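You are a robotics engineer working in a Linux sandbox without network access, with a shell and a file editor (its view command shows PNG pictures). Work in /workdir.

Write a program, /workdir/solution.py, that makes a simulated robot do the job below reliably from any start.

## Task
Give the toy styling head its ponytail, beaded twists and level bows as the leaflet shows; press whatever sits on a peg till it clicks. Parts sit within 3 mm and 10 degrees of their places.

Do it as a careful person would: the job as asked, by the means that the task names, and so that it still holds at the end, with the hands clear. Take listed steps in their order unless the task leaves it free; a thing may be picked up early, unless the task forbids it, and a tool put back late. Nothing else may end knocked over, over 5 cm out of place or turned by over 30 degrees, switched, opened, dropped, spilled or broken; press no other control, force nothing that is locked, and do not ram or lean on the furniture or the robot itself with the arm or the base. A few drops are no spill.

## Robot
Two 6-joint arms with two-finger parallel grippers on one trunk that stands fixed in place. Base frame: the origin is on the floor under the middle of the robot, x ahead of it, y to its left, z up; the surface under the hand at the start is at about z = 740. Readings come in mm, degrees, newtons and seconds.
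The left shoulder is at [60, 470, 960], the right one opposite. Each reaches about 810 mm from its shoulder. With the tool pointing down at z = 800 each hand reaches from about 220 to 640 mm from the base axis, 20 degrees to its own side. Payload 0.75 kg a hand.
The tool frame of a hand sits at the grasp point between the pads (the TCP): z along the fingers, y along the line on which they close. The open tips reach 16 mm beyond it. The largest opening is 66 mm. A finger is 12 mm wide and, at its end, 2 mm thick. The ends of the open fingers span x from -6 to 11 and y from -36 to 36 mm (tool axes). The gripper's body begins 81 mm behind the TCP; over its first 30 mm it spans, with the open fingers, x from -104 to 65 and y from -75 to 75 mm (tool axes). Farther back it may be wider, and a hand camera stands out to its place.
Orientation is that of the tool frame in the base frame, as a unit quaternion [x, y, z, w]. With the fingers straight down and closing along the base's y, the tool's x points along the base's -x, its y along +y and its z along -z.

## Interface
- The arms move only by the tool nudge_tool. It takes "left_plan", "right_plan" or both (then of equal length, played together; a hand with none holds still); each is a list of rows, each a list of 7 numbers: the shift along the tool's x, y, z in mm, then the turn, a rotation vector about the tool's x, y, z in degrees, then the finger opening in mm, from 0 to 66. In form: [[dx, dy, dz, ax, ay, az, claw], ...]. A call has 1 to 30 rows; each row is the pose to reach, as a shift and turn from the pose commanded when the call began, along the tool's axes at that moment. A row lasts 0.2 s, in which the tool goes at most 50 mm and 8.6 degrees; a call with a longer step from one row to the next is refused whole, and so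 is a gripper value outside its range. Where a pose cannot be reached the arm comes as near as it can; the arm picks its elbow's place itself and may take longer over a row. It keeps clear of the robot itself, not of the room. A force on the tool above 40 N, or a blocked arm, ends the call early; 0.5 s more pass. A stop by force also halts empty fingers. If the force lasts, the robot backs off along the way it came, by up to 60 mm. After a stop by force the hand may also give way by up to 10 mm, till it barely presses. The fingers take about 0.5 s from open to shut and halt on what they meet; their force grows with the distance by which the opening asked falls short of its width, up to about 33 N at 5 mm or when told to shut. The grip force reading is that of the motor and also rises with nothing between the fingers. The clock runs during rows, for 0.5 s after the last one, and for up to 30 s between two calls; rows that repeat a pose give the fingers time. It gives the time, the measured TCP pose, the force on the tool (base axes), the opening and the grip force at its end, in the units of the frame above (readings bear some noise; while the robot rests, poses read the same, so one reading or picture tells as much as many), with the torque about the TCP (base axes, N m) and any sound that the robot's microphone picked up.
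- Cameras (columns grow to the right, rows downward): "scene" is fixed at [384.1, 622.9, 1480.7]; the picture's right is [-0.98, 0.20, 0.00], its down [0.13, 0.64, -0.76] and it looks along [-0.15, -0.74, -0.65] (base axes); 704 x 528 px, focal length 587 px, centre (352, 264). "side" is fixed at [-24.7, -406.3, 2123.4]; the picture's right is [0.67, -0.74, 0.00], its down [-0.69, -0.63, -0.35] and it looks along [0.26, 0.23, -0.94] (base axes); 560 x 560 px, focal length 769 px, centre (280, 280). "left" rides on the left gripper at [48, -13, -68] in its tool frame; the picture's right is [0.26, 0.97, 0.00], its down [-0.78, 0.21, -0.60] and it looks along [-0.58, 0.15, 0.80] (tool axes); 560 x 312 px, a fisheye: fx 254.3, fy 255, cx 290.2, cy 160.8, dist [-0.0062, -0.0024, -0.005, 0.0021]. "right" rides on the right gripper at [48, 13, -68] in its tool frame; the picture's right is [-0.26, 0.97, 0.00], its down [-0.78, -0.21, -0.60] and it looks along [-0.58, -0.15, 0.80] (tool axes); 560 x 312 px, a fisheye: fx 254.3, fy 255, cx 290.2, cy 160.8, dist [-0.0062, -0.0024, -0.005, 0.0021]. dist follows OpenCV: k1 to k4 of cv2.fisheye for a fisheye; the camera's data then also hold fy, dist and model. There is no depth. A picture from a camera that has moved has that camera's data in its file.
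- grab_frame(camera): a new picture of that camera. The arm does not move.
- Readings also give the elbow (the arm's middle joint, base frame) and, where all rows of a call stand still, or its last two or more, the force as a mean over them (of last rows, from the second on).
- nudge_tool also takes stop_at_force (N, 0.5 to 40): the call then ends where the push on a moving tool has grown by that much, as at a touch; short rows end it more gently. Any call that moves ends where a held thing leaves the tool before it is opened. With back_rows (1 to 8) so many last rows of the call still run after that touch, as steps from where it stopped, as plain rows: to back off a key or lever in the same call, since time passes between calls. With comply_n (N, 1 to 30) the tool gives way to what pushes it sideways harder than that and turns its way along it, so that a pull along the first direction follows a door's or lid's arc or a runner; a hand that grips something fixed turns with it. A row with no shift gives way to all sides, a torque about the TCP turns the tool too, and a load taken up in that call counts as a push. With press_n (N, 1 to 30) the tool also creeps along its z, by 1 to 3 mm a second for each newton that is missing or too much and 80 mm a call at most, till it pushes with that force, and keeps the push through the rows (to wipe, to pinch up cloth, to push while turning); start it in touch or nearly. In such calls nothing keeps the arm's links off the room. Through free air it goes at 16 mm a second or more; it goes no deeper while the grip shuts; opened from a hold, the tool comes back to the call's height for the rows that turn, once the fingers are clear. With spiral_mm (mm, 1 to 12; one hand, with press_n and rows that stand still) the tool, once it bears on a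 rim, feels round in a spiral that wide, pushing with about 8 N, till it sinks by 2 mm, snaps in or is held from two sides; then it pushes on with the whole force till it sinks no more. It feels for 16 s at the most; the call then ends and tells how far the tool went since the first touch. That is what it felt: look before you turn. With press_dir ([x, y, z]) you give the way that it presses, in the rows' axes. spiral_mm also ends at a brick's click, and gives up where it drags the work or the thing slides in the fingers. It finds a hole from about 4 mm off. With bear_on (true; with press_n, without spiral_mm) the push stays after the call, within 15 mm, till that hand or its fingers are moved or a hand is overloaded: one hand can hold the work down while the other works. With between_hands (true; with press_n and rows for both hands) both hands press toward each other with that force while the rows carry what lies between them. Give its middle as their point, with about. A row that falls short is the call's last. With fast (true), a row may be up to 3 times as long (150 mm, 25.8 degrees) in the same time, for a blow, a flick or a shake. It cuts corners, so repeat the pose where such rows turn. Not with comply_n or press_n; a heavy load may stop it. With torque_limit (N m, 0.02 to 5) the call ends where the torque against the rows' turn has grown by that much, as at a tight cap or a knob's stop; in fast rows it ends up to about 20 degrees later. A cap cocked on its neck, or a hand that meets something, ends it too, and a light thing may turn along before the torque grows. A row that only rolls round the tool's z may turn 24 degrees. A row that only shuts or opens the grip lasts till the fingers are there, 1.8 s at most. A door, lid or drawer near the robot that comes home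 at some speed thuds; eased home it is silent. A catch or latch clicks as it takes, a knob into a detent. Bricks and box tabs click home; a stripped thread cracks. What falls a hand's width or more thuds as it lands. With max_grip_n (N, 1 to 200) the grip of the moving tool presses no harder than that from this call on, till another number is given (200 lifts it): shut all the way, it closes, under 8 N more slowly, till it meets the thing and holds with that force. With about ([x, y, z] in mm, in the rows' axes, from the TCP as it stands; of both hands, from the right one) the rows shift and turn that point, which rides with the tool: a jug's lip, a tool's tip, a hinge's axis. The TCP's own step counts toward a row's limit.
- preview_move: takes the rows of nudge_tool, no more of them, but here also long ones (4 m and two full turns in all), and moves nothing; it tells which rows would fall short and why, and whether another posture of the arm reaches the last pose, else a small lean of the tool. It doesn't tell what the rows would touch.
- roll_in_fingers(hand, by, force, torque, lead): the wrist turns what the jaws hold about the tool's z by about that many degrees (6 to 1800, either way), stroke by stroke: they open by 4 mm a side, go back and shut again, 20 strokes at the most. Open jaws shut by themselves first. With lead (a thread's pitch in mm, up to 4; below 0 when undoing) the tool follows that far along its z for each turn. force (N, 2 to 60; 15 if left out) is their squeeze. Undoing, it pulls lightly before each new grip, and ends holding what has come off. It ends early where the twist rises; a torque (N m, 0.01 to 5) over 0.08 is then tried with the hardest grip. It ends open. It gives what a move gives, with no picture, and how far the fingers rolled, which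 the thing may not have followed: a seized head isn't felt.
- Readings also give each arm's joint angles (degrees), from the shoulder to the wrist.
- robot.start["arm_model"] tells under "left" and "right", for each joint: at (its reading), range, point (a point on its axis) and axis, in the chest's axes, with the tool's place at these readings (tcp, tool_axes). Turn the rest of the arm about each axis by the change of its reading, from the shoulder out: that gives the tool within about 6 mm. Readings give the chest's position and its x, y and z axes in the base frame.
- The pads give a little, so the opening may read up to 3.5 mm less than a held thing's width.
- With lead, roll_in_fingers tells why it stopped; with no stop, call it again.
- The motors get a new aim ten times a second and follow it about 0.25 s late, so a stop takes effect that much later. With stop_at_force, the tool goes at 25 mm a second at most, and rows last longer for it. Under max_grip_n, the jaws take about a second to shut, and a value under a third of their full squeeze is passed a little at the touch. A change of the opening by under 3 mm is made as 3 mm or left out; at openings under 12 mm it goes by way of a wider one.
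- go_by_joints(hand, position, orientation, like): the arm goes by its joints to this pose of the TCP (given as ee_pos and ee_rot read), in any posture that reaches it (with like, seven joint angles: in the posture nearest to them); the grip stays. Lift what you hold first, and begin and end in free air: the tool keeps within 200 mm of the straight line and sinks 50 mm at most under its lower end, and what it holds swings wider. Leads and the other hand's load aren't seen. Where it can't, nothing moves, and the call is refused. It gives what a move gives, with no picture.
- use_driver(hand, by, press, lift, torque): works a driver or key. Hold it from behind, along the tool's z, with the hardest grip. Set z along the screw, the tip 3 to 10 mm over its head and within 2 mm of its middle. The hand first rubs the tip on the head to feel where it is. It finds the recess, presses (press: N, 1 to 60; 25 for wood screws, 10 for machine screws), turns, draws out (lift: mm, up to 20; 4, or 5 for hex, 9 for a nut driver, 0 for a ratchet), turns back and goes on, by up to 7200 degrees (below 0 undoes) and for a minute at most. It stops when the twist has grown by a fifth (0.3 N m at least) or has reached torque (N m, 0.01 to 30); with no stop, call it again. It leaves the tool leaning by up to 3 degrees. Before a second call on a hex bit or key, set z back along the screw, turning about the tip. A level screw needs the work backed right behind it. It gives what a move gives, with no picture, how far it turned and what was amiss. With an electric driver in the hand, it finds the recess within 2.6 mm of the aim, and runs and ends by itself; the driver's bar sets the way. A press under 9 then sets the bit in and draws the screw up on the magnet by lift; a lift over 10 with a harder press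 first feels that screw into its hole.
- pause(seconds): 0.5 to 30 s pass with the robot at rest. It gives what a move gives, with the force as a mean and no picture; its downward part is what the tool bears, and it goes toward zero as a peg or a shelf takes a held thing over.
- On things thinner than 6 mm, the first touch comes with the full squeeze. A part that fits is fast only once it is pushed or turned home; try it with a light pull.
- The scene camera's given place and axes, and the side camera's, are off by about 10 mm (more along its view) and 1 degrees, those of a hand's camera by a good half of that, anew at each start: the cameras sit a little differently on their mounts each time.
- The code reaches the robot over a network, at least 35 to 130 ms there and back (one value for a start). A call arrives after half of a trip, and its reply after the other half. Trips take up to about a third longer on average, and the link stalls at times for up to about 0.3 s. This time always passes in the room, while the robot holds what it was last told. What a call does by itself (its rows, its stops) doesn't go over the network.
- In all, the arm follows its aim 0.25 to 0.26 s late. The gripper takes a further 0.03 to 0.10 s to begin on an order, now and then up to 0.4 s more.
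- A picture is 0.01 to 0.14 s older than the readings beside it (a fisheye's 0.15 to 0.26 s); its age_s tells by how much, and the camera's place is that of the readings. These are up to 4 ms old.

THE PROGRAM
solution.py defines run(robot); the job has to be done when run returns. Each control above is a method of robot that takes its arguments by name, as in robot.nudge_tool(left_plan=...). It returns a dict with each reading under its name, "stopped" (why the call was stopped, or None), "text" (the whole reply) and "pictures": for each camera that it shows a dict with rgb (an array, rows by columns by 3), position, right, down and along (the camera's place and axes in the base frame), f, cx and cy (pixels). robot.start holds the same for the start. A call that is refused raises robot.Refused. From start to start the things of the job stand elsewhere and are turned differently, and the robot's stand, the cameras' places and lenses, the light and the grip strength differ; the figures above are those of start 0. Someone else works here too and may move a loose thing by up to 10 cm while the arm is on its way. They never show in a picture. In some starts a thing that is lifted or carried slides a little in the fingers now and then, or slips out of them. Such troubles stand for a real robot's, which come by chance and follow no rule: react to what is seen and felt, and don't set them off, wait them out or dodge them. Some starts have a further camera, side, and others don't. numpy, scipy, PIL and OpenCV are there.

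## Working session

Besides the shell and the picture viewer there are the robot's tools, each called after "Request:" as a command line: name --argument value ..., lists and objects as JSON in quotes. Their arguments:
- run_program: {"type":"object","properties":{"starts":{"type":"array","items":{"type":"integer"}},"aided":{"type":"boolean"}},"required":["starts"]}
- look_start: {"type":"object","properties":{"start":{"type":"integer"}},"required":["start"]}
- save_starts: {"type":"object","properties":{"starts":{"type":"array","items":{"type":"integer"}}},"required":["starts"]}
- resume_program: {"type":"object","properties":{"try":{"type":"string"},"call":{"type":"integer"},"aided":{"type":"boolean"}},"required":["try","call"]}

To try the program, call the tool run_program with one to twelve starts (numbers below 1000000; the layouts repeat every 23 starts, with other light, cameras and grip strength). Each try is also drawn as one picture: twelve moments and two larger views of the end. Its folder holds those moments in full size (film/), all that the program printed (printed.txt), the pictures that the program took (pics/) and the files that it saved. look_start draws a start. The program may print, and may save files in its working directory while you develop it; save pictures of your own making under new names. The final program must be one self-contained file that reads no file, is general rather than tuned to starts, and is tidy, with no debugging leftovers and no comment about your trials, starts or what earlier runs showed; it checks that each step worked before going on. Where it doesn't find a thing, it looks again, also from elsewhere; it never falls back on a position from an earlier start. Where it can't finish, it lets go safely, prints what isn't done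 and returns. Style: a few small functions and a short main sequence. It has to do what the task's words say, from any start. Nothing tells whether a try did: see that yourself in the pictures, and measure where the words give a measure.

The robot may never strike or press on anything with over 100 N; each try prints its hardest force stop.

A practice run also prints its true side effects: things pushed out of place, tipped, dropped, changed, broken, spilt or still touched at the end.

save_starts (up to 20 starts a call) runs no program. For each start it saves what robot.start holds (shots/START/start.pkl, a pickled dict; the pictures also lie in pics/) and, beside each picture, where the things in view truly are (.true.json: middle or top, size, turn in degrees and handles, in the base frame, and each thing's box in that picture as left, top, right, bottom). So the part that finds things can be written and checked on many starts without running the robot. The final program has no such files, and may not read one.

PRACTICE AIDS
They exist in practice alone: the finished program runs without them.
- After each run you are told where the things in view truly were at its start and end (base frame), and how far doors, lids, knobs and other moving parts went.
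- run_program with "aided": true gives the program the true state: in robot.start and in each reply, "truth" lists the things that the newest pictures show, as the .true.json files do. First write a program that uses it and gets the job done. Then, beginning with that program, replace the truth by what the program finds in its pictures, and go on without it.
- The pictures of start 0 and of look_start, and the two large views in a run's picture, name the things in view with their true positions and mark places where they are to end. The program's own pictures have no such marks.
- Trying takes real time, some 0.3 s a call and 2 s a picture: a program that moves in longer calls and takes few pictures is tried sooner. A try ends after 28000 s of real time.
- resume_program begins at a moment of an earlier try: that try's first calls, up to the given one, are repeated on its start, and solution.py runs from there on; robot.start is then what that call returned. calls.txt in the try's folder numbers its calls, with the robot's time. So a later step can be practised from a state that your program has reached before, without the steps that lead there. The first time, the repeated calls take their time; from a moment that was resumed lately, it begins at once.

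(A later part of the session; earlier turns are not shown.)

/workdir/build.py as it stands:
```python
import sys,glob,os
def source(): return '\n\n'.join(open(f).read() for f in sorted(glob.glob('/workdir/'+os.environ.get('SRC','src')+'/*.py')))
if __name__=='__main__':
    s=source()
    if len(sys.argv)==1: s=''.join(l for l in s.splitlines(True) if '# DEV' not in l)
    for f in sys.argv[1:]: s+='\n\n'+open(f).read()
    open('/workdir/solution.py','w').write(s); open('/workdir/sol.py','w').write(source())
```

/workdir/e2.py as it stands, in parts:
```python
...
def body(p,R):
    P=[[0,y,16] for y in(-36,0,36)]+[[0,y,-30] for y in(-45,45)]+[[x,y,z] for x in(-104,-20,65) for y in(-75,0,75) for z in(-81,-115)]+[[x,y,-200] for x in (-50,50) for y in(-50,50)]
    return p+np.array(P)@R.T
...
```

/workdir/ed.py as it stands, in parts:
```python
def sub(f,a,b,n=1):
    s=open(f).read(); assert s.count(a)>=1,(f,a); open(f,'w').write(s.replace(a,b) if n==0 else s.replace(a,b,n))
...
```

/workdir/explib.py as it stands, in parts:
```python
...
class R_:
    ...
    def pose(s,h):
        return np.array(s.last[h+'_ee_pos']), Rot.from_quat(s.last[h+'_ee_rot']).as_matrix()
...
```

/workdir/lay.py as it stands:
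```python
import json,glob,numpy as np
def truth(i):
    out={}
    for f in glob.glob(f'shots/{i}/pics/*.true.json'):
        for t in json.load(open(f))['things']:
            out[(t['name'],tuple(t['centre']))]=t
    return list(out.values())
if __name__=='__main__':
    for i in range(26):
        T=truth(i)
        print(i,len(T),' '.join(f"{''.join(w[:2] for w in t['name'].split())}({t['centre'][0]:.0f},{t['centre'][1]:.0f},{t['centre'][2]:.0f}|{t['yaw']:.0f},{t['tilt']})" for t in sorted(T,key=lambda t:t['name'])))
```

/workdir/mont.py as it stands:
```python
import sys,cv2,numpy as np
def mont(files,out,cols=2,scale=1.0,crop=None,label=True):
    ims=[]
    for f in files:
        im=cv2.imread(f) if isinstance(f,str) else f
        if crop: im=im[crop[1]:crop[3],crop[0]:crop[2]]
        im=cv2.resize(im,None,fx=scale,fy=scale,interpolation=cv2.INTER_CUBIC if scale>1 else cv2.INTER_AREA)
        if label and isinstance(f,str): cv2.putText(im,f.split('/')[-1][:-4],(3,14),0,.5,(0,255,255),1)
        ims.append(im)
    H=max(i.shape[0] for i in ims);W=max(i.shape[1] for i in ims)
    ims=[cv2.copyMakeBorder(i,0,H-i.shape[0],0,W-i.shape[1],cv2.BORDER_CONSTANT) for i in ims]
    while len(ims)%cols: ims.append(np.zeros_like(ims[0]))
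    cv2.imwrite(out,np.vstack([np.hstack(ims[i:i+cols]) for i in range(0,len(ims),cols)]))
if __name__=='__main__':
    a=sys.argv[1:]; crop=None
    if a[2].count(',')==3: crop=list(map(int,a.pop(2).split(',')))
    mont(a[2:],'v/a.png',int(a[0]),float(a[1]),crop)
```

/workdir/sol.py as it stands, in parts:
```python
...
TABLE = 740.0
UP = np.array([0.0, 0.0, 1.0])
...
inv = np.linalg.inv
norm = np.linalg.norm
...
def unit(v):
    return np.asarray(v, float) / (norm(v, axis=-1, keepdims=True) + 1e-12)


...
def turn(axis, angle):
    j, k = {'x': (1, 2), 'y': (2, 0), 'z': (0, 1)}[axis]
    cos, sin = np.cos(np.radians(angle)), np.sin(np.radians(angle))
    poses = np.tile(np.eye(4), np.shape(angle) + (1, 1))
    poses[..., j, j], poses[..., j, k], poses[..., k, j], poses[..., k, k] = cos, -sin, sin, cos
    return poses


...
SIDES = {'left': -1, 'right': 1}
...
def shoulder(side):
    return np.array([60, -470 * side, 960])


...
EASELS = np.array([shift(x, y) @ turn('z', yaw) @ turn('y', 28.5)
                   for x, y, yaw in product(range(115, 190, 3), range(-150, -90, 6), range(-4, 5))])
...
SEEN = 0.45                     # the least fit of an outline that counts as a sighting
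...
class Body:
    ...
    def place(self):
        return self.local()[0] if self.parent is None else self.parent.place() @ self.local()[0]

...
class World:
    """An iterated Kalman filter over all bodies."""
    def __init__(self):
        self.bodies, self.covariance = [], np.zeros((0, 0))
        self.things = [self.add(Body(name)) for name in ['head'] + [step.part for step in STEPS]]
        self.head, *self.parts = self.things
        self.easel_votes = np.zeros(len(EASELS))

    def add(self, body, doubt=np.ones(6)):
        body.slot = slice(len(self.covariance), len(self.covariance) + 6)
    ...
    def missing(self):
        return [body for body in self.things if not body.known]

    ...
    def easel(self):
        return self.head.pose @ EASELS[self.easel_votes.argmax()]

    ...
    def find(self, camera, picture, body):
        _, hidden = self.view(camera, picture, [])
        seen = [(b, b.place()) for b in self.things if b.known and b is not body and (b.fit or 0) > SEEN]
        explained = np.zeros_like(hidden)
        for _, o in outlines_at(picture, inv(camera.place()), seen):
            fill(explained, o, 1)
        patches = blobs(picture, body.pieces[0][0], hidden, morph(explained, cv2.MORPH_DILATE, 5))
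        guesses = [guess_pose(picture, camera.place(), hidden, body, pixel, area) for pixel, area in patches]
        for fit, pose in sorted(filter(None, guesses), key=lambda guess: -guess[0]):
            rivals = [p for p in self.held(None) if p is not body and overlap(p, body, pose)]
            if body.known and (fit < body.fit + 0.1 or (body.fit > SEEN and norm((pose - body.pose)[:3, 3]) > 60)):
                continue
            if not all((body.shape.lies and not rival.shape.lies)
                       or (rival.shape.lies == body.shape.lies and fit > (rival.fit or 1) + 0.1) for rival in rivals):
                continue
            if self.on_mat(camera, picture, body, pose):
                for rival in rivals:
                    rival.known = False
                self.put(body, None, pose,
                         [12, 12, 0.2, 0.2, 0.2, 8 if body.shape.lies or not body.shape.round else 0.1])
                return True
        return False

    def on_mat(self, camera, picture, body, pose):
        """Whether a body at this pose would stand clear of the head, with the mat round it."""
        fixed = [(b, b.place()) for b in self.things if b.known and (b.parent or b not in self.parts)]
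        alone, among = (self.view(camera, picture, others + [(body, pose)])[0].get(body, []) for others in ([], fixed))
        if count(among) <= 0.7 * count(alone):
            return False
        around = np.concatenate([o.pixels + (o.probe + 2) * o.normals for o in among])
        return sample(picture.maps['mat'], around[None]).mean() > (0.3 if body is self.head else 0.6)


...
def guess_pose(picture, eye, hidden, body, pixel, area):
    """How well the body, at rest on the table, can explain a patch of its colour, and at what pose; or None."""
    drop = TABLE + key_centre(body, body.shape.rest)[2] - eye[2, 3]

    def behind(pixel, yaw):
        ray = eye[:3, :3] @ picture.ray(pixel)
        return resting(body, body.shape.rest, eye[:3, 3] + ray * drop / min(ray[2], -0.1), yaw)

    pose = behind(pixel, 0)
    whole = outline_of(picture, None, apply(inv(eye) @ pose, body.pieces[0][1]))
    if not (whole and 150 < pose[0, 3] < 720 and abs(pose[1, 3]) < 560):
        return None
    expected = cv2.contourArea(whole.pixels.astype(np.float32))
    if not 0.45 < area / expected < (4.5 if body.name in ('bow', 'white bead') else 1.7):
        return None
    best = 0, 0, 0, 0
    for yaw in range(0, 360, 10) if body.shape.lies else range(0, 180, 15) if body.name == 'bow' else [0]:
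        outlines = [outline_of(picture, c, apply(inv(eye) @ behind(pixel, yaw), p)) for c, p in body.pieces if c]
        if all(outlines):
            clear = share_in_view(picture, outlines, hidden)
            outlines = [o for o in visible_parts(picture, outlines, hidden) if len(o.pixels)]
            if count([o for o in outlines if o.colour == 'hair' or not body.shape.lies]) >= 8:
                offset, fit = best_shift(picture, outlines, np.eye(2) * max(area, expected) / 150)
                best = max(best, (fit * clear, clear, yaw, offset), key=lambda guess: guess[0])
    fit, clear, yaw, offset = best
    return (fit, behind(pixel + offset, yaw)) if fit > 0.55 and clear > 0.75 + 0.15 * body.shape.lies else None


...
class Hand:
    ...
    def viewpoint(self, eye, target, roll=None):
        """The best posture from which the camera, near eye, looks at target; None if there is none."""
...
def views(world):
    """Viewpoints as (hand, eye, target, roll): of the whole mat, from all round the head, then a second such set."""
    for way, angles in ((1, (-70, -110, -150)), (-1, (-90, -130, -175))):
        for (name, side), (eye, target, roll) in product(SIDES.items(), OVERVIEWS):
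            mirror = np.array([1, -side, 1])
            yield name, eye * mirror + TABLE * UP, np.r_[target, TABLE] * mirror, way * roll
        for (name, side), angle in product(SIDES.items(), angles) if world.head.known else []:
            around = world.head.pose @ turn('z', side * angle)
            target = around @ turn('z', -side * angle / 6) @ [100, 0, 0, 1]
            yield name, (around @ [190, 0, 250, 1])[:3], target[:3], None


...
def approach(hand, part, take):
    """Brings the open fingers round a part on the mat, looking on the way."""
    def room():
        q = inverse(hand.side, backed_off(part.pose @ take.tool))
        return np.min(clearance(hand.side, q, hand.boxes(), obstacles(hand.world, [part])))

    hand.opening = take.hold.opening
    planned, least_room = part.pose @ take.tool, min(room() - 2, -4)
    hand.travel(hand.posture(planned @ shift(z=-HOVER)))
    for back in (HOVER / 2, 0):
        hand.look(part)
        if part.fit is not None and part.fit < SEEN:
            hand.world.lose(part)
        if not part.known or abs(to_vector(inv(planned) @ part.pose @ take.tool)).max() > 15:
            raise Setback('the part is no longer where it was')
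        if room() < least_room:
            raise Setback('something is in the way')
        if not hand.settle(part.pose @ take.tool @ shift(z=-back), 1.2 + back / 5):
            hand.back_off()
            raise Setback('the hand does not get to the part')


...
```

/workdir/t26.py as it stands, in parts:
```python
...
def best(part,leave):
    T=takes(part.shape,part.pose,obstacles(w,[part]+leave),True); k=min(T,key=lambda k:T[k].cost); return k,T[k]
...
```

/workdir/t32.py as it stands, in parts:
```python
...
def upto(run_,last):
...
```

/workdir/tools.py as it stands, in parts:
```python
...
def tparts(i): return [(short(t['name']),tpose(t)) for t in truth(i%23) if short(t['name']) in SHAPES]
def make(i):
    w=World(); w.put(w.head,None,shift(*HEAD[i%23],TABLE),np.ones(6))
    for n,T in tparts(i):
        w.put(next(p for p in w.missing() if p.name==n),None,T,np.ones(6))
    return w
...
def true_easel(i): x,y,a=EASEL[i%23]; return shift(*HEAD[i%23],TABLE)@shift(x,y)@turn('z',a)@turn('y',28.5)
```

```bash
cd /workdir && cat src/c_vision.py; cat t32.py t44.py t45.py ed.py dev.py
```

```text
# ---------------------------------------------------------------- pictures

HUES = {'blue': (211, 20, 0.36), 'green': (166, 28, 0.37), 'pink': (325, 31, 0.23),     # hue, its spread,
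        'purple': (260, 24, 0.30), 'yellow': (59, 17, 0.38), 'lilac': (260, 35, 0.11)}  # least saturation
CONTRAST = np.array([[0.25, 0.25, 0.25], [0.7, -0.7, 0], [-0.4, -0.4, 0.8]], np.float32)


def ramp(value, zero, one):
    return np.clip((value - zero) / (one - zero), 0, 1)


def morph(image, operation, size):
    return cv2.morphologyEx(image, operation, np.ones((size, size)))


def colour_maps(rgb):
    """For each colour, how surely each pixel has it."""
    smooth = cv2.GaussianBlur(rgb.astype(np.float32), (0, 0), 0.7)
    hue, saturation, value = cv2.split(cv2.cvtColor(smooth, cv2.COLOR_RGB2HSV))
    red, green, blue = cv2.split(smooth)
    maps = {name: ramp(abs((hue - middle + 180) % 360 - 180), spread + 4, spread - 4)
            * ramp(saturation, least - 0.05, least + 0.05) * ramp(value * saturation, 14, 26)
            for name, (middle, spread, least) in HUES.items()}
    maps['green'] *= ramp((blue - red) / (green + 1), 0.17, 0.25)   # a bow is bluer than a shadow on the mat
    light, drab = value / float(np.percentile(value, 80)), ramp(value * saturation, 45, 30)
    burnt = ramp(value, 244, 250)   # overexposed colours look paler than they are
    greenness = (green - (red + blue) / 2) / (green + 10) * (1 + 3 * morph(burnt, cv2.MORPH_OPEN, 19))
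    maps['mat'] = ramp(greenness, 0.07, 0.11) * ramp(value, 45, 70) * (1 - maps['green'])
    maps['lilac'] = np.maximum(maps['lilac'], burnt * (1 - maps['mat']))
    maps['dark'] = ramp(light, 0.62, 0.5) * (1 - maps['mat']) * drab
    maps['white'] = ramp(greenness, 0.11, 0.07) * ramp(light, 0.45, 0.6) * ramp(saturation, 0.27, 0.2)
    fringe = morph(maps['pink'], cv2.MORPH_DILATE, 7)   # where pink blurs into the mat, it looks grey
    maps['lit'] = 1.35 * maps['white'] * (1 - fringe) * (1 - morph(burnt, cv2.MORPH_ERODE, 19))
    # Hair is warmer than a shadow on the mat. A thin strand takes on the mat's tint, but is far darker.
    coolness, mat = (green - red) / (green + 10), maps['mat'] > 0.9
    warm = ramp(coolness / max(float(np.median(coolness[mat])) if mat.sum() > 2000 else 0.2, 0.1), 0.85, 0.55)
    strand = ramp(green / (morph(green, cv2.MORPH_CLOSE, 11) + 1), 0.62, 0.5)
    maps['hair'] = np.maximum(maps['dark'] * warm, strand * drab)
    return maps


def sample(image, pixels):
    return cv2.remap(image, pixels.astype(np.float32), None, cv2.INTER_LINEAR, borderMode=cv2.BORDER_REPLICATE)


class Picture:
    """A picture of a hand's fisheye camera."""

    def __init__(self, shot):
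        self.maps = colour_maps(shot['rgb'])
        self.contrast = shot['rgb'].astype(np.float32) @ CONTRAST.T
        self.size = np.array(shot['rgb'].shape[1::-1])
        self.focal, self.centre = np.array([shot['f'], shot['fy']]), np.array([shot['cx'], shot['cy']])
        self.lens = np.r_[shot['dist'][::-1], 1]

    def project(self, points):
        aside = norm(points[..., :2], axis=-1, keepdims=True) + 1e-9
        angle = np.arctan2(aside, points[..., 2:])
        return self.centre + self.focal * points[..., :2] / aside * angle * np.polyval(self.lens, angle ** 2)

    def slope(self, points):
        """How the pixels of these points move with them: n x 2 x 3."""
        return np.stack([self.project(points + d) - self.project(points - d) for d in np.eye(3) / 20], -1) * 10

    def ray(self, pixel):
        aside = (pixel - self.centre) / self.focal
        angle = norm(aside) / np.polyval(self.lens, norm(aside) ** 2)
        return np.r_[np.sin(angle) * unit(aside), np.cos(angle)]

    def shows(self, pixels, border=5):
        inside = ((pixels > border) & (pixels < self.size - 1 - border)).all(-1)
        return inside & (norm(pixels - self.centre, axis=-1) < 267 - border)


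class Outline(NamedTuple):
    """Points on the outline of one piece."""
    colour: str
    points: np.ndarray      # in the camera's frame
    pixels: np.ndarray
    normals: np.ndarray     # outward, in the picture
    probe: float            # how many pixels to either side the colour is looked for

    def only(self, keep):
        return self._replace(points=self.points[keep], pixels=self.pixels[keep], normals=self.normals[keep])


def outline_of(picture, colour, points):
    """The whole outline of a convex piece, given in the camera's frame; None if it is out of sight."""
    middle = points.mean(0)
    facing = points @ frame(middle, middle, [1, 0.01, 0.02])[:3, :3]
    if middle[2] < 10 or facing[:, 2].min() < 2:
        return None
    flat = (facing[:, :2] / facing[:, 2:] * picture.focal).astype(np.float32)
    hull = cv2.convexHull(flat, returnPoints=False)[:, 0]
    hull = np.r_[hull, hull[0]]
    along = np.r_[0, np.cumsum(norm(np.diff(flat[hull], axis=0), axis=1))]
    stops = np.linspace(0, along[-1], int(np.clip(along[-1] / 3, 12, 120)), endpoint=False)
    rim = np.stack([np.interp(stops, along, c) for c in points[hull].T], 1)
    pixels = picture.project(rim)
    normals = unit(np.roll(pixels, -1, 0) - np.roll(pixels, 1, 0))[:, ::-1] * [1, -1]
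    thickness = 4 * cv2.contourArea(flat[hull]) / along[-1]
    return Outline(colour, rim, pixels, normals, np.clip(thickness / 8, 1.5, 5))


def count(outlines):
    return sum(len(o.pixels) for o in outlines)


def fill(image, outline, value):
    cv2.fillPoly(image, [np.round(outline.pixels * 16).astype(np.int32)], value, shift=4)


def visible_parts(picture, outlines, hidden):
    """Cuts each outline down to where no nearer piece hides it and another colour lies beside it."""
    order = np.argsort([-norm(o.points, axis=1).mean() for o in outlines])
    ranks = np.zeros(picture.size[::-1], np.int32)
    for rank, k in enumerate(order, 1):
        fill(ranks, outlines[k], rank)
    ranks[hidden > 0] = len(order) + 1
    colours = np.array([''] + [outlines[k].colour or '' for k in order] + [''])
    cut = list(outlines)
    for rank, k in enumerate(order, 1):
        o = outlines[k]
        across = o.pixels + o.normals * np.array([-2.5, -1.5, 1.5, 3.5])[:, None, None]
        found = ranks[tuple(np.clip(np.round(across).astype(int), 0, picture.size - 1).T[::-1])]
        alike = colours[found] == o.colour
        keep = (alike & (found <= rank))[:, :2].all(1) & (~alike & (found < rank))[:, 2:].all(1)
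        cut[k] = o.only(keep & picture.shows(o.pixels))
    return cut


def best_shift(picture, outlines, spread):
    """The shift, within this covariance, at which the outlines fit the colours best, and that fit (0 to 1).

    A fit stays low where hair is lacking, for only its hair tells a twist from a bobble.
    """
    steps = 1.5 * np.arange(-32, 33)
    shifts = np.stack(np.meshgrid(steps, steps), -1).reshape(-1, 2)
    surprise = np.einsum('ni,ij,nj->n', shifts, inv(spread + np.eye(2)), shifts) / 12
    shifts, surprise = shifts[surprise < 1], surprise[surprise < 1]
    fit, limit = 0, 1
    for o in outlines:
        inside, outside = (sample(picture.maps[o.colour], o.pixels + shifts[:, None] + k * o.probe * o.normals)
                           for k in (-1, 1))
        fit += np.maximum(inside - outside, 0).sum(1)
        if o.colour == 'hair' and len(o.pixels) >= 8:
            limit = np.minimum(limit, inside.mean(1) + 0.25)
    fit = np.minimum(fit / count(outlines), limit)
    best = np.argmax(fit - 0.15 * surprise)
    return shifts[best], fit[best]


def find_edges(picture, outline, offset, reach):
    """How far along its normal the true edge lies from each outline point, and where one was found at all."""
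    steps = np.arange(-reach - 4, reach + 4.01, 0.5)
    lines = outline.pixels[:, None] + offset + outline.normals[:, None] * steps[:, None]
    beside = [lines + k * outline.normals[:, None, ::-1] * [1, -1] for k in (-1, 0, 1)]
    colour, contrast = (sum(sample(image, at) for at in beside) / 3
                        for image in (picture.maps[outline.colour], picture.contrast))
    total, k, rows = np.cumsum(colour, 1), np.arange(8, len(steps) - 8), np.arange(len(lines))
    drop = (total[:, k - 2] - total[:, k - 7] - total[:, k + 6] + total[:, k + 1]) / 5
    best = np.argmax(drop - 0.25 * abs(steps[k]) / max(reach, 3), 1)
    edge = steps[k[best]]
    for _ in range(2):
        middle = np.clip(np.round((edge - steps[0]) * 2).astype(int), 6, len(steps) - 7)
        window = contrast[rows[:, None], middle[:, None] + np.arange(-6, 7)]
        outer = window[:, -3:].mean(1, keepdims=True)
        change = window[:, :3].mean(1, keepdims=True) - outer
        strength = (change ** 2).sum(2) + 1e-6
        inside = np.clip(((window[:, 2:-2] - outer) * change).sum(2) / strength, -0.1, 1.1)
        edge = steps[middle] + (inside.sum(1) - 4.5) / 2
    found = (drop[rows, best] > 0.55) & (strength[:, 0] > 18 ** 2) & (abs(edge) <= reach + 0.5)
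    return edge + outline.normals @ offset, found


def blobs(picture, colour, hidden, explained):
    """The middle and the area of each patch of this colour: whole, parted at its necks, and less what is explained."""
    mask, patches = (picture.maps[colour] > 0.5) & (hidden == 0), []
    for pixels, neck in ((mask, 2), (mask & (explained == 0), 3), (mask, 9)):
        opened = morph(pixels.astype(np.uint8), cv2.MORPH_OPEN, neck)
        contours, _ = cv2.findContours(opened, cv2.RETR_LIST, cv2.CHAIN_APPROX_SIMPLE)
        for m in [cv2.moments(c) for c in contours if cv2.contourArea(c, True) < -25]:
            middle = np.array([m['m10'], m['m01']]) / m['m00'] - 0.5
            if all(norm(middle - other) > 4 for other, _ in patches):
                patches.append((middle, m['m00']))
    return patches
from tools import *
import io,contextlib
# replay up to a call and keep the world
def upto(run_,last):
    r=Replay(run_,last); keep={}
    _i=Hand.__init__
    def init(s,*a): _i(s,*a); keep[s.name]=s
    Hand.__init__=init
    try:
        with contextlib.redirect_stdout(io.StringIO()): run(r)
    except End: pass
    Hand.__init__=_i
    return r,keep['left'].world,keep
from tools import *
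try: run(Replay(sys.argv[1],int(sys.argv[2])))
except End: pass
from t32 import *
# crops round a true place in each picture: run x y first last name
at=np.array([float(sys.argv[2]),float(sys.argv[3]),748,1]); name=sys.argv[6].replace('_',' '); _l=Hand.look; ims=[]
def look(s,*a):
    _l(s,*a); r=s.robot
    if r.n<int(sys.argv[4]) or s.load: return
    pic=Picture(dict(r.log[r.n][2]['pictures'][s.name],rgb=r.rgb)); u=pic.project((inv(s.camera.place())@at)[:3])
    if pic.shows(u):
        im=overlay(s.world,s.camera,pic,r.rgb,2); im=cv2.getRectSubPix(im,(150,150),tuple(map(float,u*2)))
        m=cv2.getRectSubPix(cv2.resize((255*np.clip(pic.maps[SHAPES[name].pieces[0][0]],0,1)).astype(np.uint8),None,fx=2,fy=2),(150,150),tuple(map(float,u*2)))
        cv2.putText(im,f'{r.n}',(3,16),0,.6,(0,0,255),2); ims.append(np.hstack([im,cv2.cvtColor(m,cv2.COLOR_GRAY2BGR)]))
        print(r.n,[(p.known,p.pose[:2,3].round(),p.fit and round(float(p.fit),2)) for p in s.world.parts if p.name==name],file=sys.stderr)
Hand.look=look
upto(sys.argv[1],int(sys.argv[5])); mont(ims[:30],'v/a.png',5,1)
def sub(f,a,b,n=1):
    s=open(f).read(); assert s.count(a)>=1,(f,a); open(f,'w').write(s.replace(a,b) if n==0 else s.replace(a,b,n))
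GEO,B,C,D,P,A,G=[f'src/{n}.py' for n in 'a_geom b_shapes c_vision d_world e_plan f_arm g_task'.split()]
import pickle as _pk, time as _tm
np.set_printoptions(suppress=True,linewidth=200,precision=2)
class Dev:
    def __init__(s,robot):
        s.r=robot; s.start=robot.start; s.Refused=robot.Refused; s.log=[('start',{},s.strip(robot.start))]; s.n=0
    def strip(s,rep):
        rep=dict(rep)
        if rep.get('pictures'): rep['pictures']={c:{k:v for k,v in p.items() if k!='rgb'} for c,p in rep['pictures'].items()}
        return rep
    def __getattr__(s,name):
        def call(**kw):
            s.n+=1
            try: rep=getattr(s.r,name)(**kw)
            except s.Refused as e:
                s.log.append((name,kw,{'refused':str(e)})); print('#',s.n,'REFUSED',name,e); raise
            s.log.append((name,kw,s.strip(rep)))
            if rep.get('stopped'): rep_s=rep['stopped'].split(':')[-1].split(';')[0][:60]
            extra=[l for l in rep.get('text','').split('\n') if name!='grab_frame' and l and not l.startswith(('left_','right_','chest','t:','left joints','right joints','stop'))]
            extra=[l[:150] for l in extra if l!='heard: snap']
            if extra or rep.get('stopped'): print('#',s.n,name[:5],rep.get('stopped') and rep_s,*extra)
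            return rep
        return call
    def save(s): _pk.dump(s.log,open('log.pkl','wb'))
_run=run
def run(robot):
    d=Dev(robot); t0=_tm.time(); c0=_tm.process_time()
    import builtins,sys,io; buf=io.StringIO(); out=sys.stdout; sys.stdout=buf
    try: _run(d)
    finally:
        sys.stdout=out; d.save(); open('notes.txt','w').write(buf.getvalue()); print(*[l for l in buf.getvalue().splitlines() if l.startswith('Not done')],'calls',d.n,'real',round(_tm.time()-t0),'cpu',round(_tm.process_time()-c0))
def rel(world,a,b,seat=np.eye(4)):
    n=len(world.covariance); T=inv(a.place())@b.place(); R=b.sensitivity(n)-adjoint(inv(T))@a.sensitivity(n)
    return np.sqrt(np.diag(R@world.covariance@R.T)).round(1)
```

```bash
cd /workdir && ls runs | tail -12; grep -n "white bead" runs/031_start1001/notes.txt | head -40; cat tools.py | head -80
```

```text
030_start1020
030_start1025
030_start1071
030_start168402
031_start1001
031_start1012
031_start1018
031_start1038
031_start1040
031_start1056
031_start1076
031_start948991
26:white bead right 3.7 tilt -14 relay # 205
29:white bead left 0.5 tilt 28  # 225
33:white bead left 47.6 tilt -53 relay # 296
35:white bead: the part is no longer where it was
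37:white bead left 38.7 tilt -53 relay # 300
39:white bead: the part is no longer where it was
40:white bead left 43.1 tilt -53 relay # 304
42:white bead: the part is no longer where it was
43:white bead left 49.3 tilt -53 relay # 308
45:white bead: the part is no longer where it was
46:white bead left 49.1 tilt -53 relay # 312
48:white bead: the part is no longer where it was
50:white bead left 48.5 tilt -48 relay # 316
52:white bead: there is no clear way for the arm
53:white bead left 50.5 tilt -53 relay # 316
55:white bead: the part is no longer where it was
56:white bead left 48.3 tilt -48 relay # 320
58:white bead: there is no clear way for the arm
59:white bead left 50.2 tilt -48 relay # 320
60:white bead: the part is no longer where it was
61:white bead right 0.3 tilt 20  # 350
62:white bead: the part is no longer where it was
63:white bead left 51.0 tilt -48 relay # 356
65:white bead: there is no clear way for the arm
66:white bead left 53.1 tilt -48 relay # 356
67:white bead: the part is no longer where it was
68:white bead right 0.3 tilt 20  # 416
import os; os.environ['OMP_NUM_THREADS']='1'; os.environ['OPENBLAS_NUM_THREADS']='1'
import build,sys,time,pickle,glob; exec(compile(build.source(),'sol.py','exec')); open('/workdir/sol.py','w').write(build.source())
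_d=open('/workdir/dev.py').read(); exec(_d[_d.index('def rel('):])
from lay import truth
from mont import mont
np.set_printoptions(suppress=True,linewidth=200,precision=2)
HEAD={0:(378,-100),3:(478,100),4:(428,0),9:(428,-100),10:(478,50),12:(478,-50),18:(478,-150)}
for L,p in (((1,2,11,14,19,22),(428,-150)),((5,13),(478,-100)),((6,15),(378,-100)),((7,8,17,20),(428,-50)),((16,21),(428,50))):
    for i in L: HEAD[i]=p
NM={'ponytail stem':'stem','pink toy scrunchie':'scrunchie','yellow ponytail ring':'ring','curly hair puff':'puff','green toy bow':'bow'}
def short(n): return NM.get(n) or n.split()[0]+' '+n.split()[-1]
def tpose(t):
    n=short(t['name']); sh=SHAPES[n]; x,y,_=t['centre']
    if sh.lies: return shift(x,y,TABLE)@turn('z',t['yaw']-(90 if n=='stem' else 0))@shift(20-t['size'][2]/2)@sh.rest
    return shift(x,y,TABLE)@turn('z',t['yaw']+90)
def tparts(i): return [(short(t['name']),tpose(t)) for t in truth(i%23) if short(t['name']) in SHAPES]
def make(i):
    w=World(); w.put(w.head,None,shift(*HEAD[i%23],TABLE),np.ones(6))
    for n,T in tparts(i):
        w.put(next(p for p in w.missing() if p.name==n),None,T,np.ones(6))
    return w
def errors(w,i):
    T=tparts(i); out=[]
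    for p in w.parts:
        if not p.known: out.append(p.name+':?'); continue
        if p.parent: continue
        d=min((t for n,t in T if n==p.name),key=lambda t:norm(t[:3,3]-p.pose[:3,3]))
        e=p.pose[:3,3]-d[:3,3]; s=f'{p.name[:2]+p.name.split()[-1][:2]}:{e[0]:.0f},{e[1]:.0f}'
        if p.shape.lies or not p.shape.round: a=to_vector(p.pose@inv(d))[5]; s+=f'/{(a+90)%180-90 if not p.shape.round else a:.0f}'
        out.append(s)
    return ' '.join(out)
def overlay(world,camera,picture,rgb,sc=2,text=''):
    im=cv2.resize((255*(rgb[...,::-1]/255.)**.75).astype(np.uint8),None,fx=sc,fy=sc,interpolation=cv2.INTER_CUBIC)
    outs,_=world.view(camera,picture,[(b,b.place()) for b in world.things if b.known])
    for b,O in outs.items():
        col=(0,255,255) if b.fit and b.fit>SEEN else (0,0,255)
        for o in O:
            for u in np.round(((o.pixels+.5)*sc-.5)*16).astype(int): cv2.circle(im,tuple(map(int,u)),12,col,-1,cv2.LINE_AA,4)
        if O and b.fit is not None: cv2.putText(im,f'{b.fit*10:.0f}',tuple(map(int,O[0].pixels.max(0)*sc)),0,.4,(255,0,0),1)
    cv2.putText(im,text,(3,14),0,.5,(0,255,255),1)
    return im
class End(BaseException): pass
class Replay:
    class Refused(Exception): pass
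    def __init__(s,run,last=10**9):
        run=str(run).split(':')+['*']; s.dir=glob.glob(f'/workdir/runs/{int(run[0]):03d}_start{run[1]}')[0]; s.no=int(s.dir.split('start')[1].split('_')[0]); s.log=pickle.load(open(s.dir+'/log.pkl','rb')); s.start=s.log[0][2]; s.n=0; s.last=last
        F=sorted((f for f in glob.glob(s.dir+'/pics/*.png') if '/000_' not in f),key=lambda f:int(f.split('/')[-1].split('_')[0])); s.files=dict(zip([i for i,e in enumerate(s.log) if e[0]=='grab_frame'],F))
    def __getattr__(s,name):
        def call(**kw):
            s.n+=1
            if s.n>=len(s.log) or s.n>s.last or s.log[s.n][0]!=name: print('replay ends at',s.n,name); raise End
            rep=s.log[s.n][2]
            if name=='grab_frame':
                c=kw['camera']; s.rgb=cv2.imread(s.files[s.n])[...,::-1].copy(); rep=dict(rep,pictures={c:dict(rep['pictures'][c],rgb=s.rgb)})
            return rep
        return call
EASEL={i:(162.5,-124,0) for i in range(23)}; EASEL.update({0:(160.5,-136,0),10:(131.4,-116.6,-1.3),13:(146.7,-123.4,-.3),14:(156.5,-135,0),17:(141.4,-117,-2.6),21:(156.7,-121.6,1.4),22:(143.8,-104.5,-2.8)})
def true_easel(i): x,y,a=EASEL[i%23]; return shift(*HEAD[i%23],TABLE)@shift(x,y)@turn('z',a)@turn('y',28.5)
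```

```bash
cd /workdir && cat > t51.py <<'E'
from t32 import *
for i in range(23):
    E=true_easel(i)@turn('y',-28.5); best=[]
    for n,T in tparts(i):
        p=(inv(E)@T)[:2,3]; best.append((round(float(norm(np.maximum([-p[0],abs(p[1])-210],0)))),n,p.round()))
    print(i,sorted(best,key=lambda b:b[0])[:2])
_l=World.lose
def lose(s,p):
    print('lose',p.name,p.place()[:3,3].round(),(inv(s.easel()@turn('y',-28.5))@p.place())[:3,3].round(),file=sys.stderr); _l(s,p)
World.lose=lose
upto('31:1001',420)
E
python3 t51.py; sed -n 60,75p runs/031_start1001/notes.txt
```

```text
0 [(39, 'stem', array([-39.,  92.])), (56, 'ring', array([-42., 247.]))]
1 [(81, 'pink bobble', array([-80., 224.])), (86, 'bow', array([-86.,  70.]))]
2 [(54, 'stem', array([-54., -12.])), (60, 'ring', array([-60., 122.]))]
3 [(51, 'pink twist', array([-51.,  64.])), (58, 'white bead', array([ -58., -169.]))]
4 [(34, 'blue bobble', array([-34.,  36.])), (86, 'white bead', array([-86., -99.]))]
5 [(68, 'puff', array([-68.,  -2.])), (86, 'pink twist', array([-86., 209.]))]
6 [(60, 'puff', array([-60., 199.])), (68, 'ring', array([-16., 276.]))]
7 [(39, 'blue twist', array([-39.,  16.])), (80, 'bow', array([-76., 234.]))]
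8 [(50, 'white bead', array([-50., 202.])), (80, 'bow', array([-80., -54.]))]
9 [(38, 'white bead', array([-38.,  23.])), (58, 'pink twist', array([-58., -71.]))]
10 [(48, 'blue bobble', array([-48., -16.])), (59, 'ring', array([-18., 266.]))]
11 [(56, 'bow', array([-56.,  48.])), (70, 'stem', array([-70.,  -9.]))]
12 [(44, 'blue bobble', array([-44., 115.])), (74, 'white bead', array([-74.,   8.]))]
13 [(87, 'blue twist', array([-87., -99.])), (89, 'white bead', array([-89., -41.]))]
14 [(40, 'stem', array([-40.,  36.])), (46, 'bow', array([-46., 102.]))]
15 [(84, 'bow', array([-84.,  46.])), (88, 'blue bobble', array([-88., 154.]))]
16 [(52, 'blue bobble', array([-52., -28.])), (64, 'ring', array([-64., 218.]))]
17 [(39, 'purple bead', array([-39.,  62.])), (41, 'bow', array([ 31., 251.]))]
18 [(66, 'white bead', array([-66.,   8.])), (84, 'white bead', array([-84., 100.]))]
19 [(36, 'white bead', array([-36.,  47.])), (90, 'blue bobble', array([ -90., -184.]))]
20 [(60, 'white bead', array([-60.,  57.])), (92, 'puff', array([-92., -50.]))]
21 [(41, 'white bead', array([-41.,  78.])), (62, 'bow', array([-61., 214.]))]
22 [(44, 'bow', array([-44.,  27.])), (93, 'white bead', array([-93., -41.]))]
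white bead: the part is no longer where it was
white bead right 0.3 tilt 20  # 350
white bead: the part is no longer where it was
white bead left 51.0 tilt -48 relay # 356
   route -9.0
white bead: there is no clear way for the arm
white bead left 53.1 tilt -48 relay # 356
white bead: the part is no longer where it was
white bead right 0.3 tilt 20  # 416
   at [-0.2  0.8 -1. ] fit 0.64 gap -0.2 held 0.89 [-0.3  0.7 -0.3] [ 1. -0.  0.]
   fit 0.43 1.00 lined 0.3,-1.0,45.7 down -0.2,1.0,-0.1 tool [0.6 0.4 0.3]
   left 1.00 0.97 [-0.3  0.2  0.1 -0.3 -0.2  0. ]
purple bead left 0.8 tilt 28  # 442
   at [0.3 0.3 0.9] fit 0.99 gap -0.3 held 1.00 [ 0.6 -0.6  0.7] [ 0. -1. -0.]
   fit 1.00 0.00 lined 0.2,-0.6,29.7 (1.5,-1.2,19.9 p0.3,0.9,14.7 down -0.2,-0.8,2.0 tool [ 1.6  0.5 -1.8]
   left 1.00 1.00 [ 0.8 -0.2  0.2 -0.1  0.3 -0. ]lose white bead [637.  23. 740.] [  1. 196.  -2.]
lose white bead [635.  22. 740.] [ -2. 195.  -2.]
lose white bead [635.  22. 740.] [ -2. 195.  -2.]
lose white bead [636.  22. 740.] [ -1. 195.  -2.]
lose white bead [635.  23. 740.] [ -2. 196.  -2.]
lose white bead [635.  23. 740.] [ -2. 196.  -2.]
lose white bead [635.  22. 740.] [ -2. 195.  -2.]
lose white bead [250. -27. 740.] [-387.  144.    1.]
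lose white bead [635.  23. 740.] [ -3. 196.  -2.]
```

```bash
cd /workdir && python3 - <<'E'
from ed import *
sub(D,"""        self.easel_votes = np.zeros(len(EASELS))
""","""        self.easel_votes = np.zeros(len(EASELS))
        self.vain_visits = []   # (name, pose) at which a close look did not find a part
""")
sub(D,"""            if not all((body.shape.lies and not rival""","""            if fit < self.least_fit(body, pose):
                continue
            if not all((body.shape.lies and not rival""")
sub(D,"""    def on_mat(self, camera""",'''    def least_fit(self, body, pose):
        """How well a new sighting has to fit: better at the easel's foot, and where it was looked for in vain."""
        doubts = sum(name == body.name and norm((pose - at)[:3, 3]) < 20 for name, at in self.vain_visits)
        behind, along, _, _ = inv(self.easel()) @ pose[:, 3]
        return 0.55 + 0.1 * min(doubts + 3 * (self.head.known and behind > -12 and abs(along) < 220), 3)

    def on_mat(self, camera''')
sub(D,"""    return (fit, behind(pixel + offset, yaw)) if fit > 0.55 and clear > 0.75 + 0.15 * body.shape.lies else None""",
"""    return (fit, behind(pixel + offset, yaw)) if clear > 0.75 + 0.15 * body.shape.lies else None""")
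sub(G,"""        if part.fit is not None and part.fit < SEEN:
            hand.world.lose(part)
""","""        if part.fit is not None and part.fit < SEEN:
            hand.world.lose(part)
        if not part.known:
            hand.world.vain_visits.append((part.name, part.pose))
""")
sub(G,'''    """Viewpoints as (hand, eye, target, roll): of the whole mat, from all round the head, then a second such set."""
''','''    """Viewpoints as (hand, eye, target, roll): of where a lost part last lay, of the mat, and round the head."""
    for part, height in product(world.missing(), (230, 330)):
        spot = part.pose[:3, 3]
        if abs(spot[2] - TABLE) < 30:
            name = 'left' if spot[1] > world.head.pose[1, 3] else 'right'
            yield name, spot + height * unit(UP + 0.4 * unit(shoulder(SIDES[name]) - spot)), spot, None
''')
E
cat > t52.py <<'E'
from t32 import *
# how often is a local viewpoint available
class R: pass
r,w0,hands=upto('31:1001',6)
n=np.zeros(3)
for i in range(23):
    w=make(i); w.easel=lambda i=i: true_easel(i)
    for h in hands.values(): h.world=w
    out=''
    for p in w.parts:
        p.known=False; v=views(w); ok=[]
        for k in range(2):
            name,*view=next(v); q=hands[name].viewpoint(*view); ok.append(q is not None)
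        p.known=True; n+=[ok[0],ok[1],1]; out+=' '+''.join('x' if o else '.' for o in ok)
    print(i,out)
print(n)
E
python3 t52.py; python3 t44.py 31:1001 300 | tail -8
```

```text
0  xx xx xx xx xx xx xx xx xx xx xx xx xx xx
1  xx xx xx xx xx xx xx xx xx xx xx xx xx xx
2  xx xx .x xx xx xx xx xx xx xx xx xx xx xx
3  xx xx xx xx xx xx xx xx xx xx xx xx xx xx
4  xx xx xx xx xx xx xx xx xx xx xx xx xx xx
5  xx xx xx xx xx xx xx xx xx xx xx xx xx xx
6  xx xx xx xx xx xx xx xx xx xx xx xx xx xx
7  xx xx xx xx xx xx xx xx xx xx xx xx xx xx
8  xx xx xx xx xx xx xx xx xx xx xx xx xx xx
9  xx xx xx xx xx xx xx xx xx xx xx xx xx xx
10  xx xx xx xx xx xx xx xx xx xx xx xx xx xx
11  xx xx xx xx xx xx xx xx xx xx xx xx xx xx
12  xx xx xx xx xx xx xx xx xx xx xx xx xx xx
13  xx xx xx xx xx xx xx xx xx xx xx xx xx xx
14  xx xx xx xx xx xx xx xx xx xx xx xx xx xx
15  xx xx xx xx xx xx xx xx xx xx xx xx xx xx
16  xx xx xx xx xx xx xx xx xx xx xx xx xx xx
17  xx xx xx xx xx xx xx xx xx xx xx xx xx xx
18  xx xx xx xx xx xx xx .x xx xx xx xx xx xx
19  xx xx xx xx xx xx xx xx xx xx xx xx xx xx
20  xx xx xx xx xx xx xx xx xx xx xx xx xx xx
21  xx xx xx xx xx xx xx xx xx xx xx xx xx xx
22  xx xx xx xx xx xx xx xx xx xx xx xx xx xx
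[320. 322. 322.]
   left 0.62 1.19 [-0.2 -0.3 -0.2 -0.1 -0.1  0.1]
white bead right 3.7 tilt -14 relay # 205
   at [0.1 0.8 0.9] fit 0.50 gap -0.6 held 0.04 [0. 0. 0.] [-0.  0. -0.]
   left 0.91 1.27 [-0.5 -1.4  0.  -0.  -0.  -0. ]
white bead left 0.5 tilt 28  # 225
   at [-0.2  0.  -0.1] fit 1.00 gap -0.8 held 1.00 [-0.2 -0.   0.5] [ 0. -1.  0.]
   fit 0.83 0.00 lined 1.2,0.1,44.4 down -0.5,-0.6,2.0 tool [ 1.4  0.8 -1.5]
   left 1.00 1.13 [ 0.3 -0.1  0.2  3.4  2.8 -0. ]Traceback (most recent call last):
  File "/workdir/t44.py", line 2, in <module>
    try: run(Replay(sys.argv[1],int(sys.argv[2])))
         ~~~^^^^^^^^^^^^^^^^^^^^^^^^^^^^^^^^^^^^^^
  File "sol.py", line 1571, in run
    do_step(world, hands, steps[0])
    ~~~~~~~^^^^^^^^^^^^^^^^^^^^^^^^
  File "sol.py", line 1539, in do_step
    plan = search(world, hands, lambda: choose(world, carrier, step, failed))
  File "sol.py", line 1297, in search
    hands[name].look()
    ~~~~~~~~~~~~~~~~^^
  File "sol.py", line 1234, in look
    world, picture = self.world, Picture(self.robot.grab_frame(camera=self.name)['pictures'][self.name])
                                         ~~~~~~~~~~~~~~~~~~~~~^^^^^^^^^^^^^^^^^^
  File "/workdir/tools.py", line 54, in call
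    c=kw['camera']; s.rgb=cv2.imread(s.files[s.n])[...,::-1].copy(); rep=dict(rep,pictures={c:dict(rep['pictures'][c],rgb=s.rgb)})
                                                                                                   ~~~~~~~~~~~~~~~^^^
KeyError: 'right'
```

```bash
cd /workdir && python3 build.py dev.py && rm -rf src_032 && cp -r src src_032 && python3 -c "
import random; random.seed(9032); print([random.randint(2000,999999) for _ in range(9)])"
```

```text
[970958, 781163, 824968, 478244, 961677, 70316, 580733, 468309, 775507]
```

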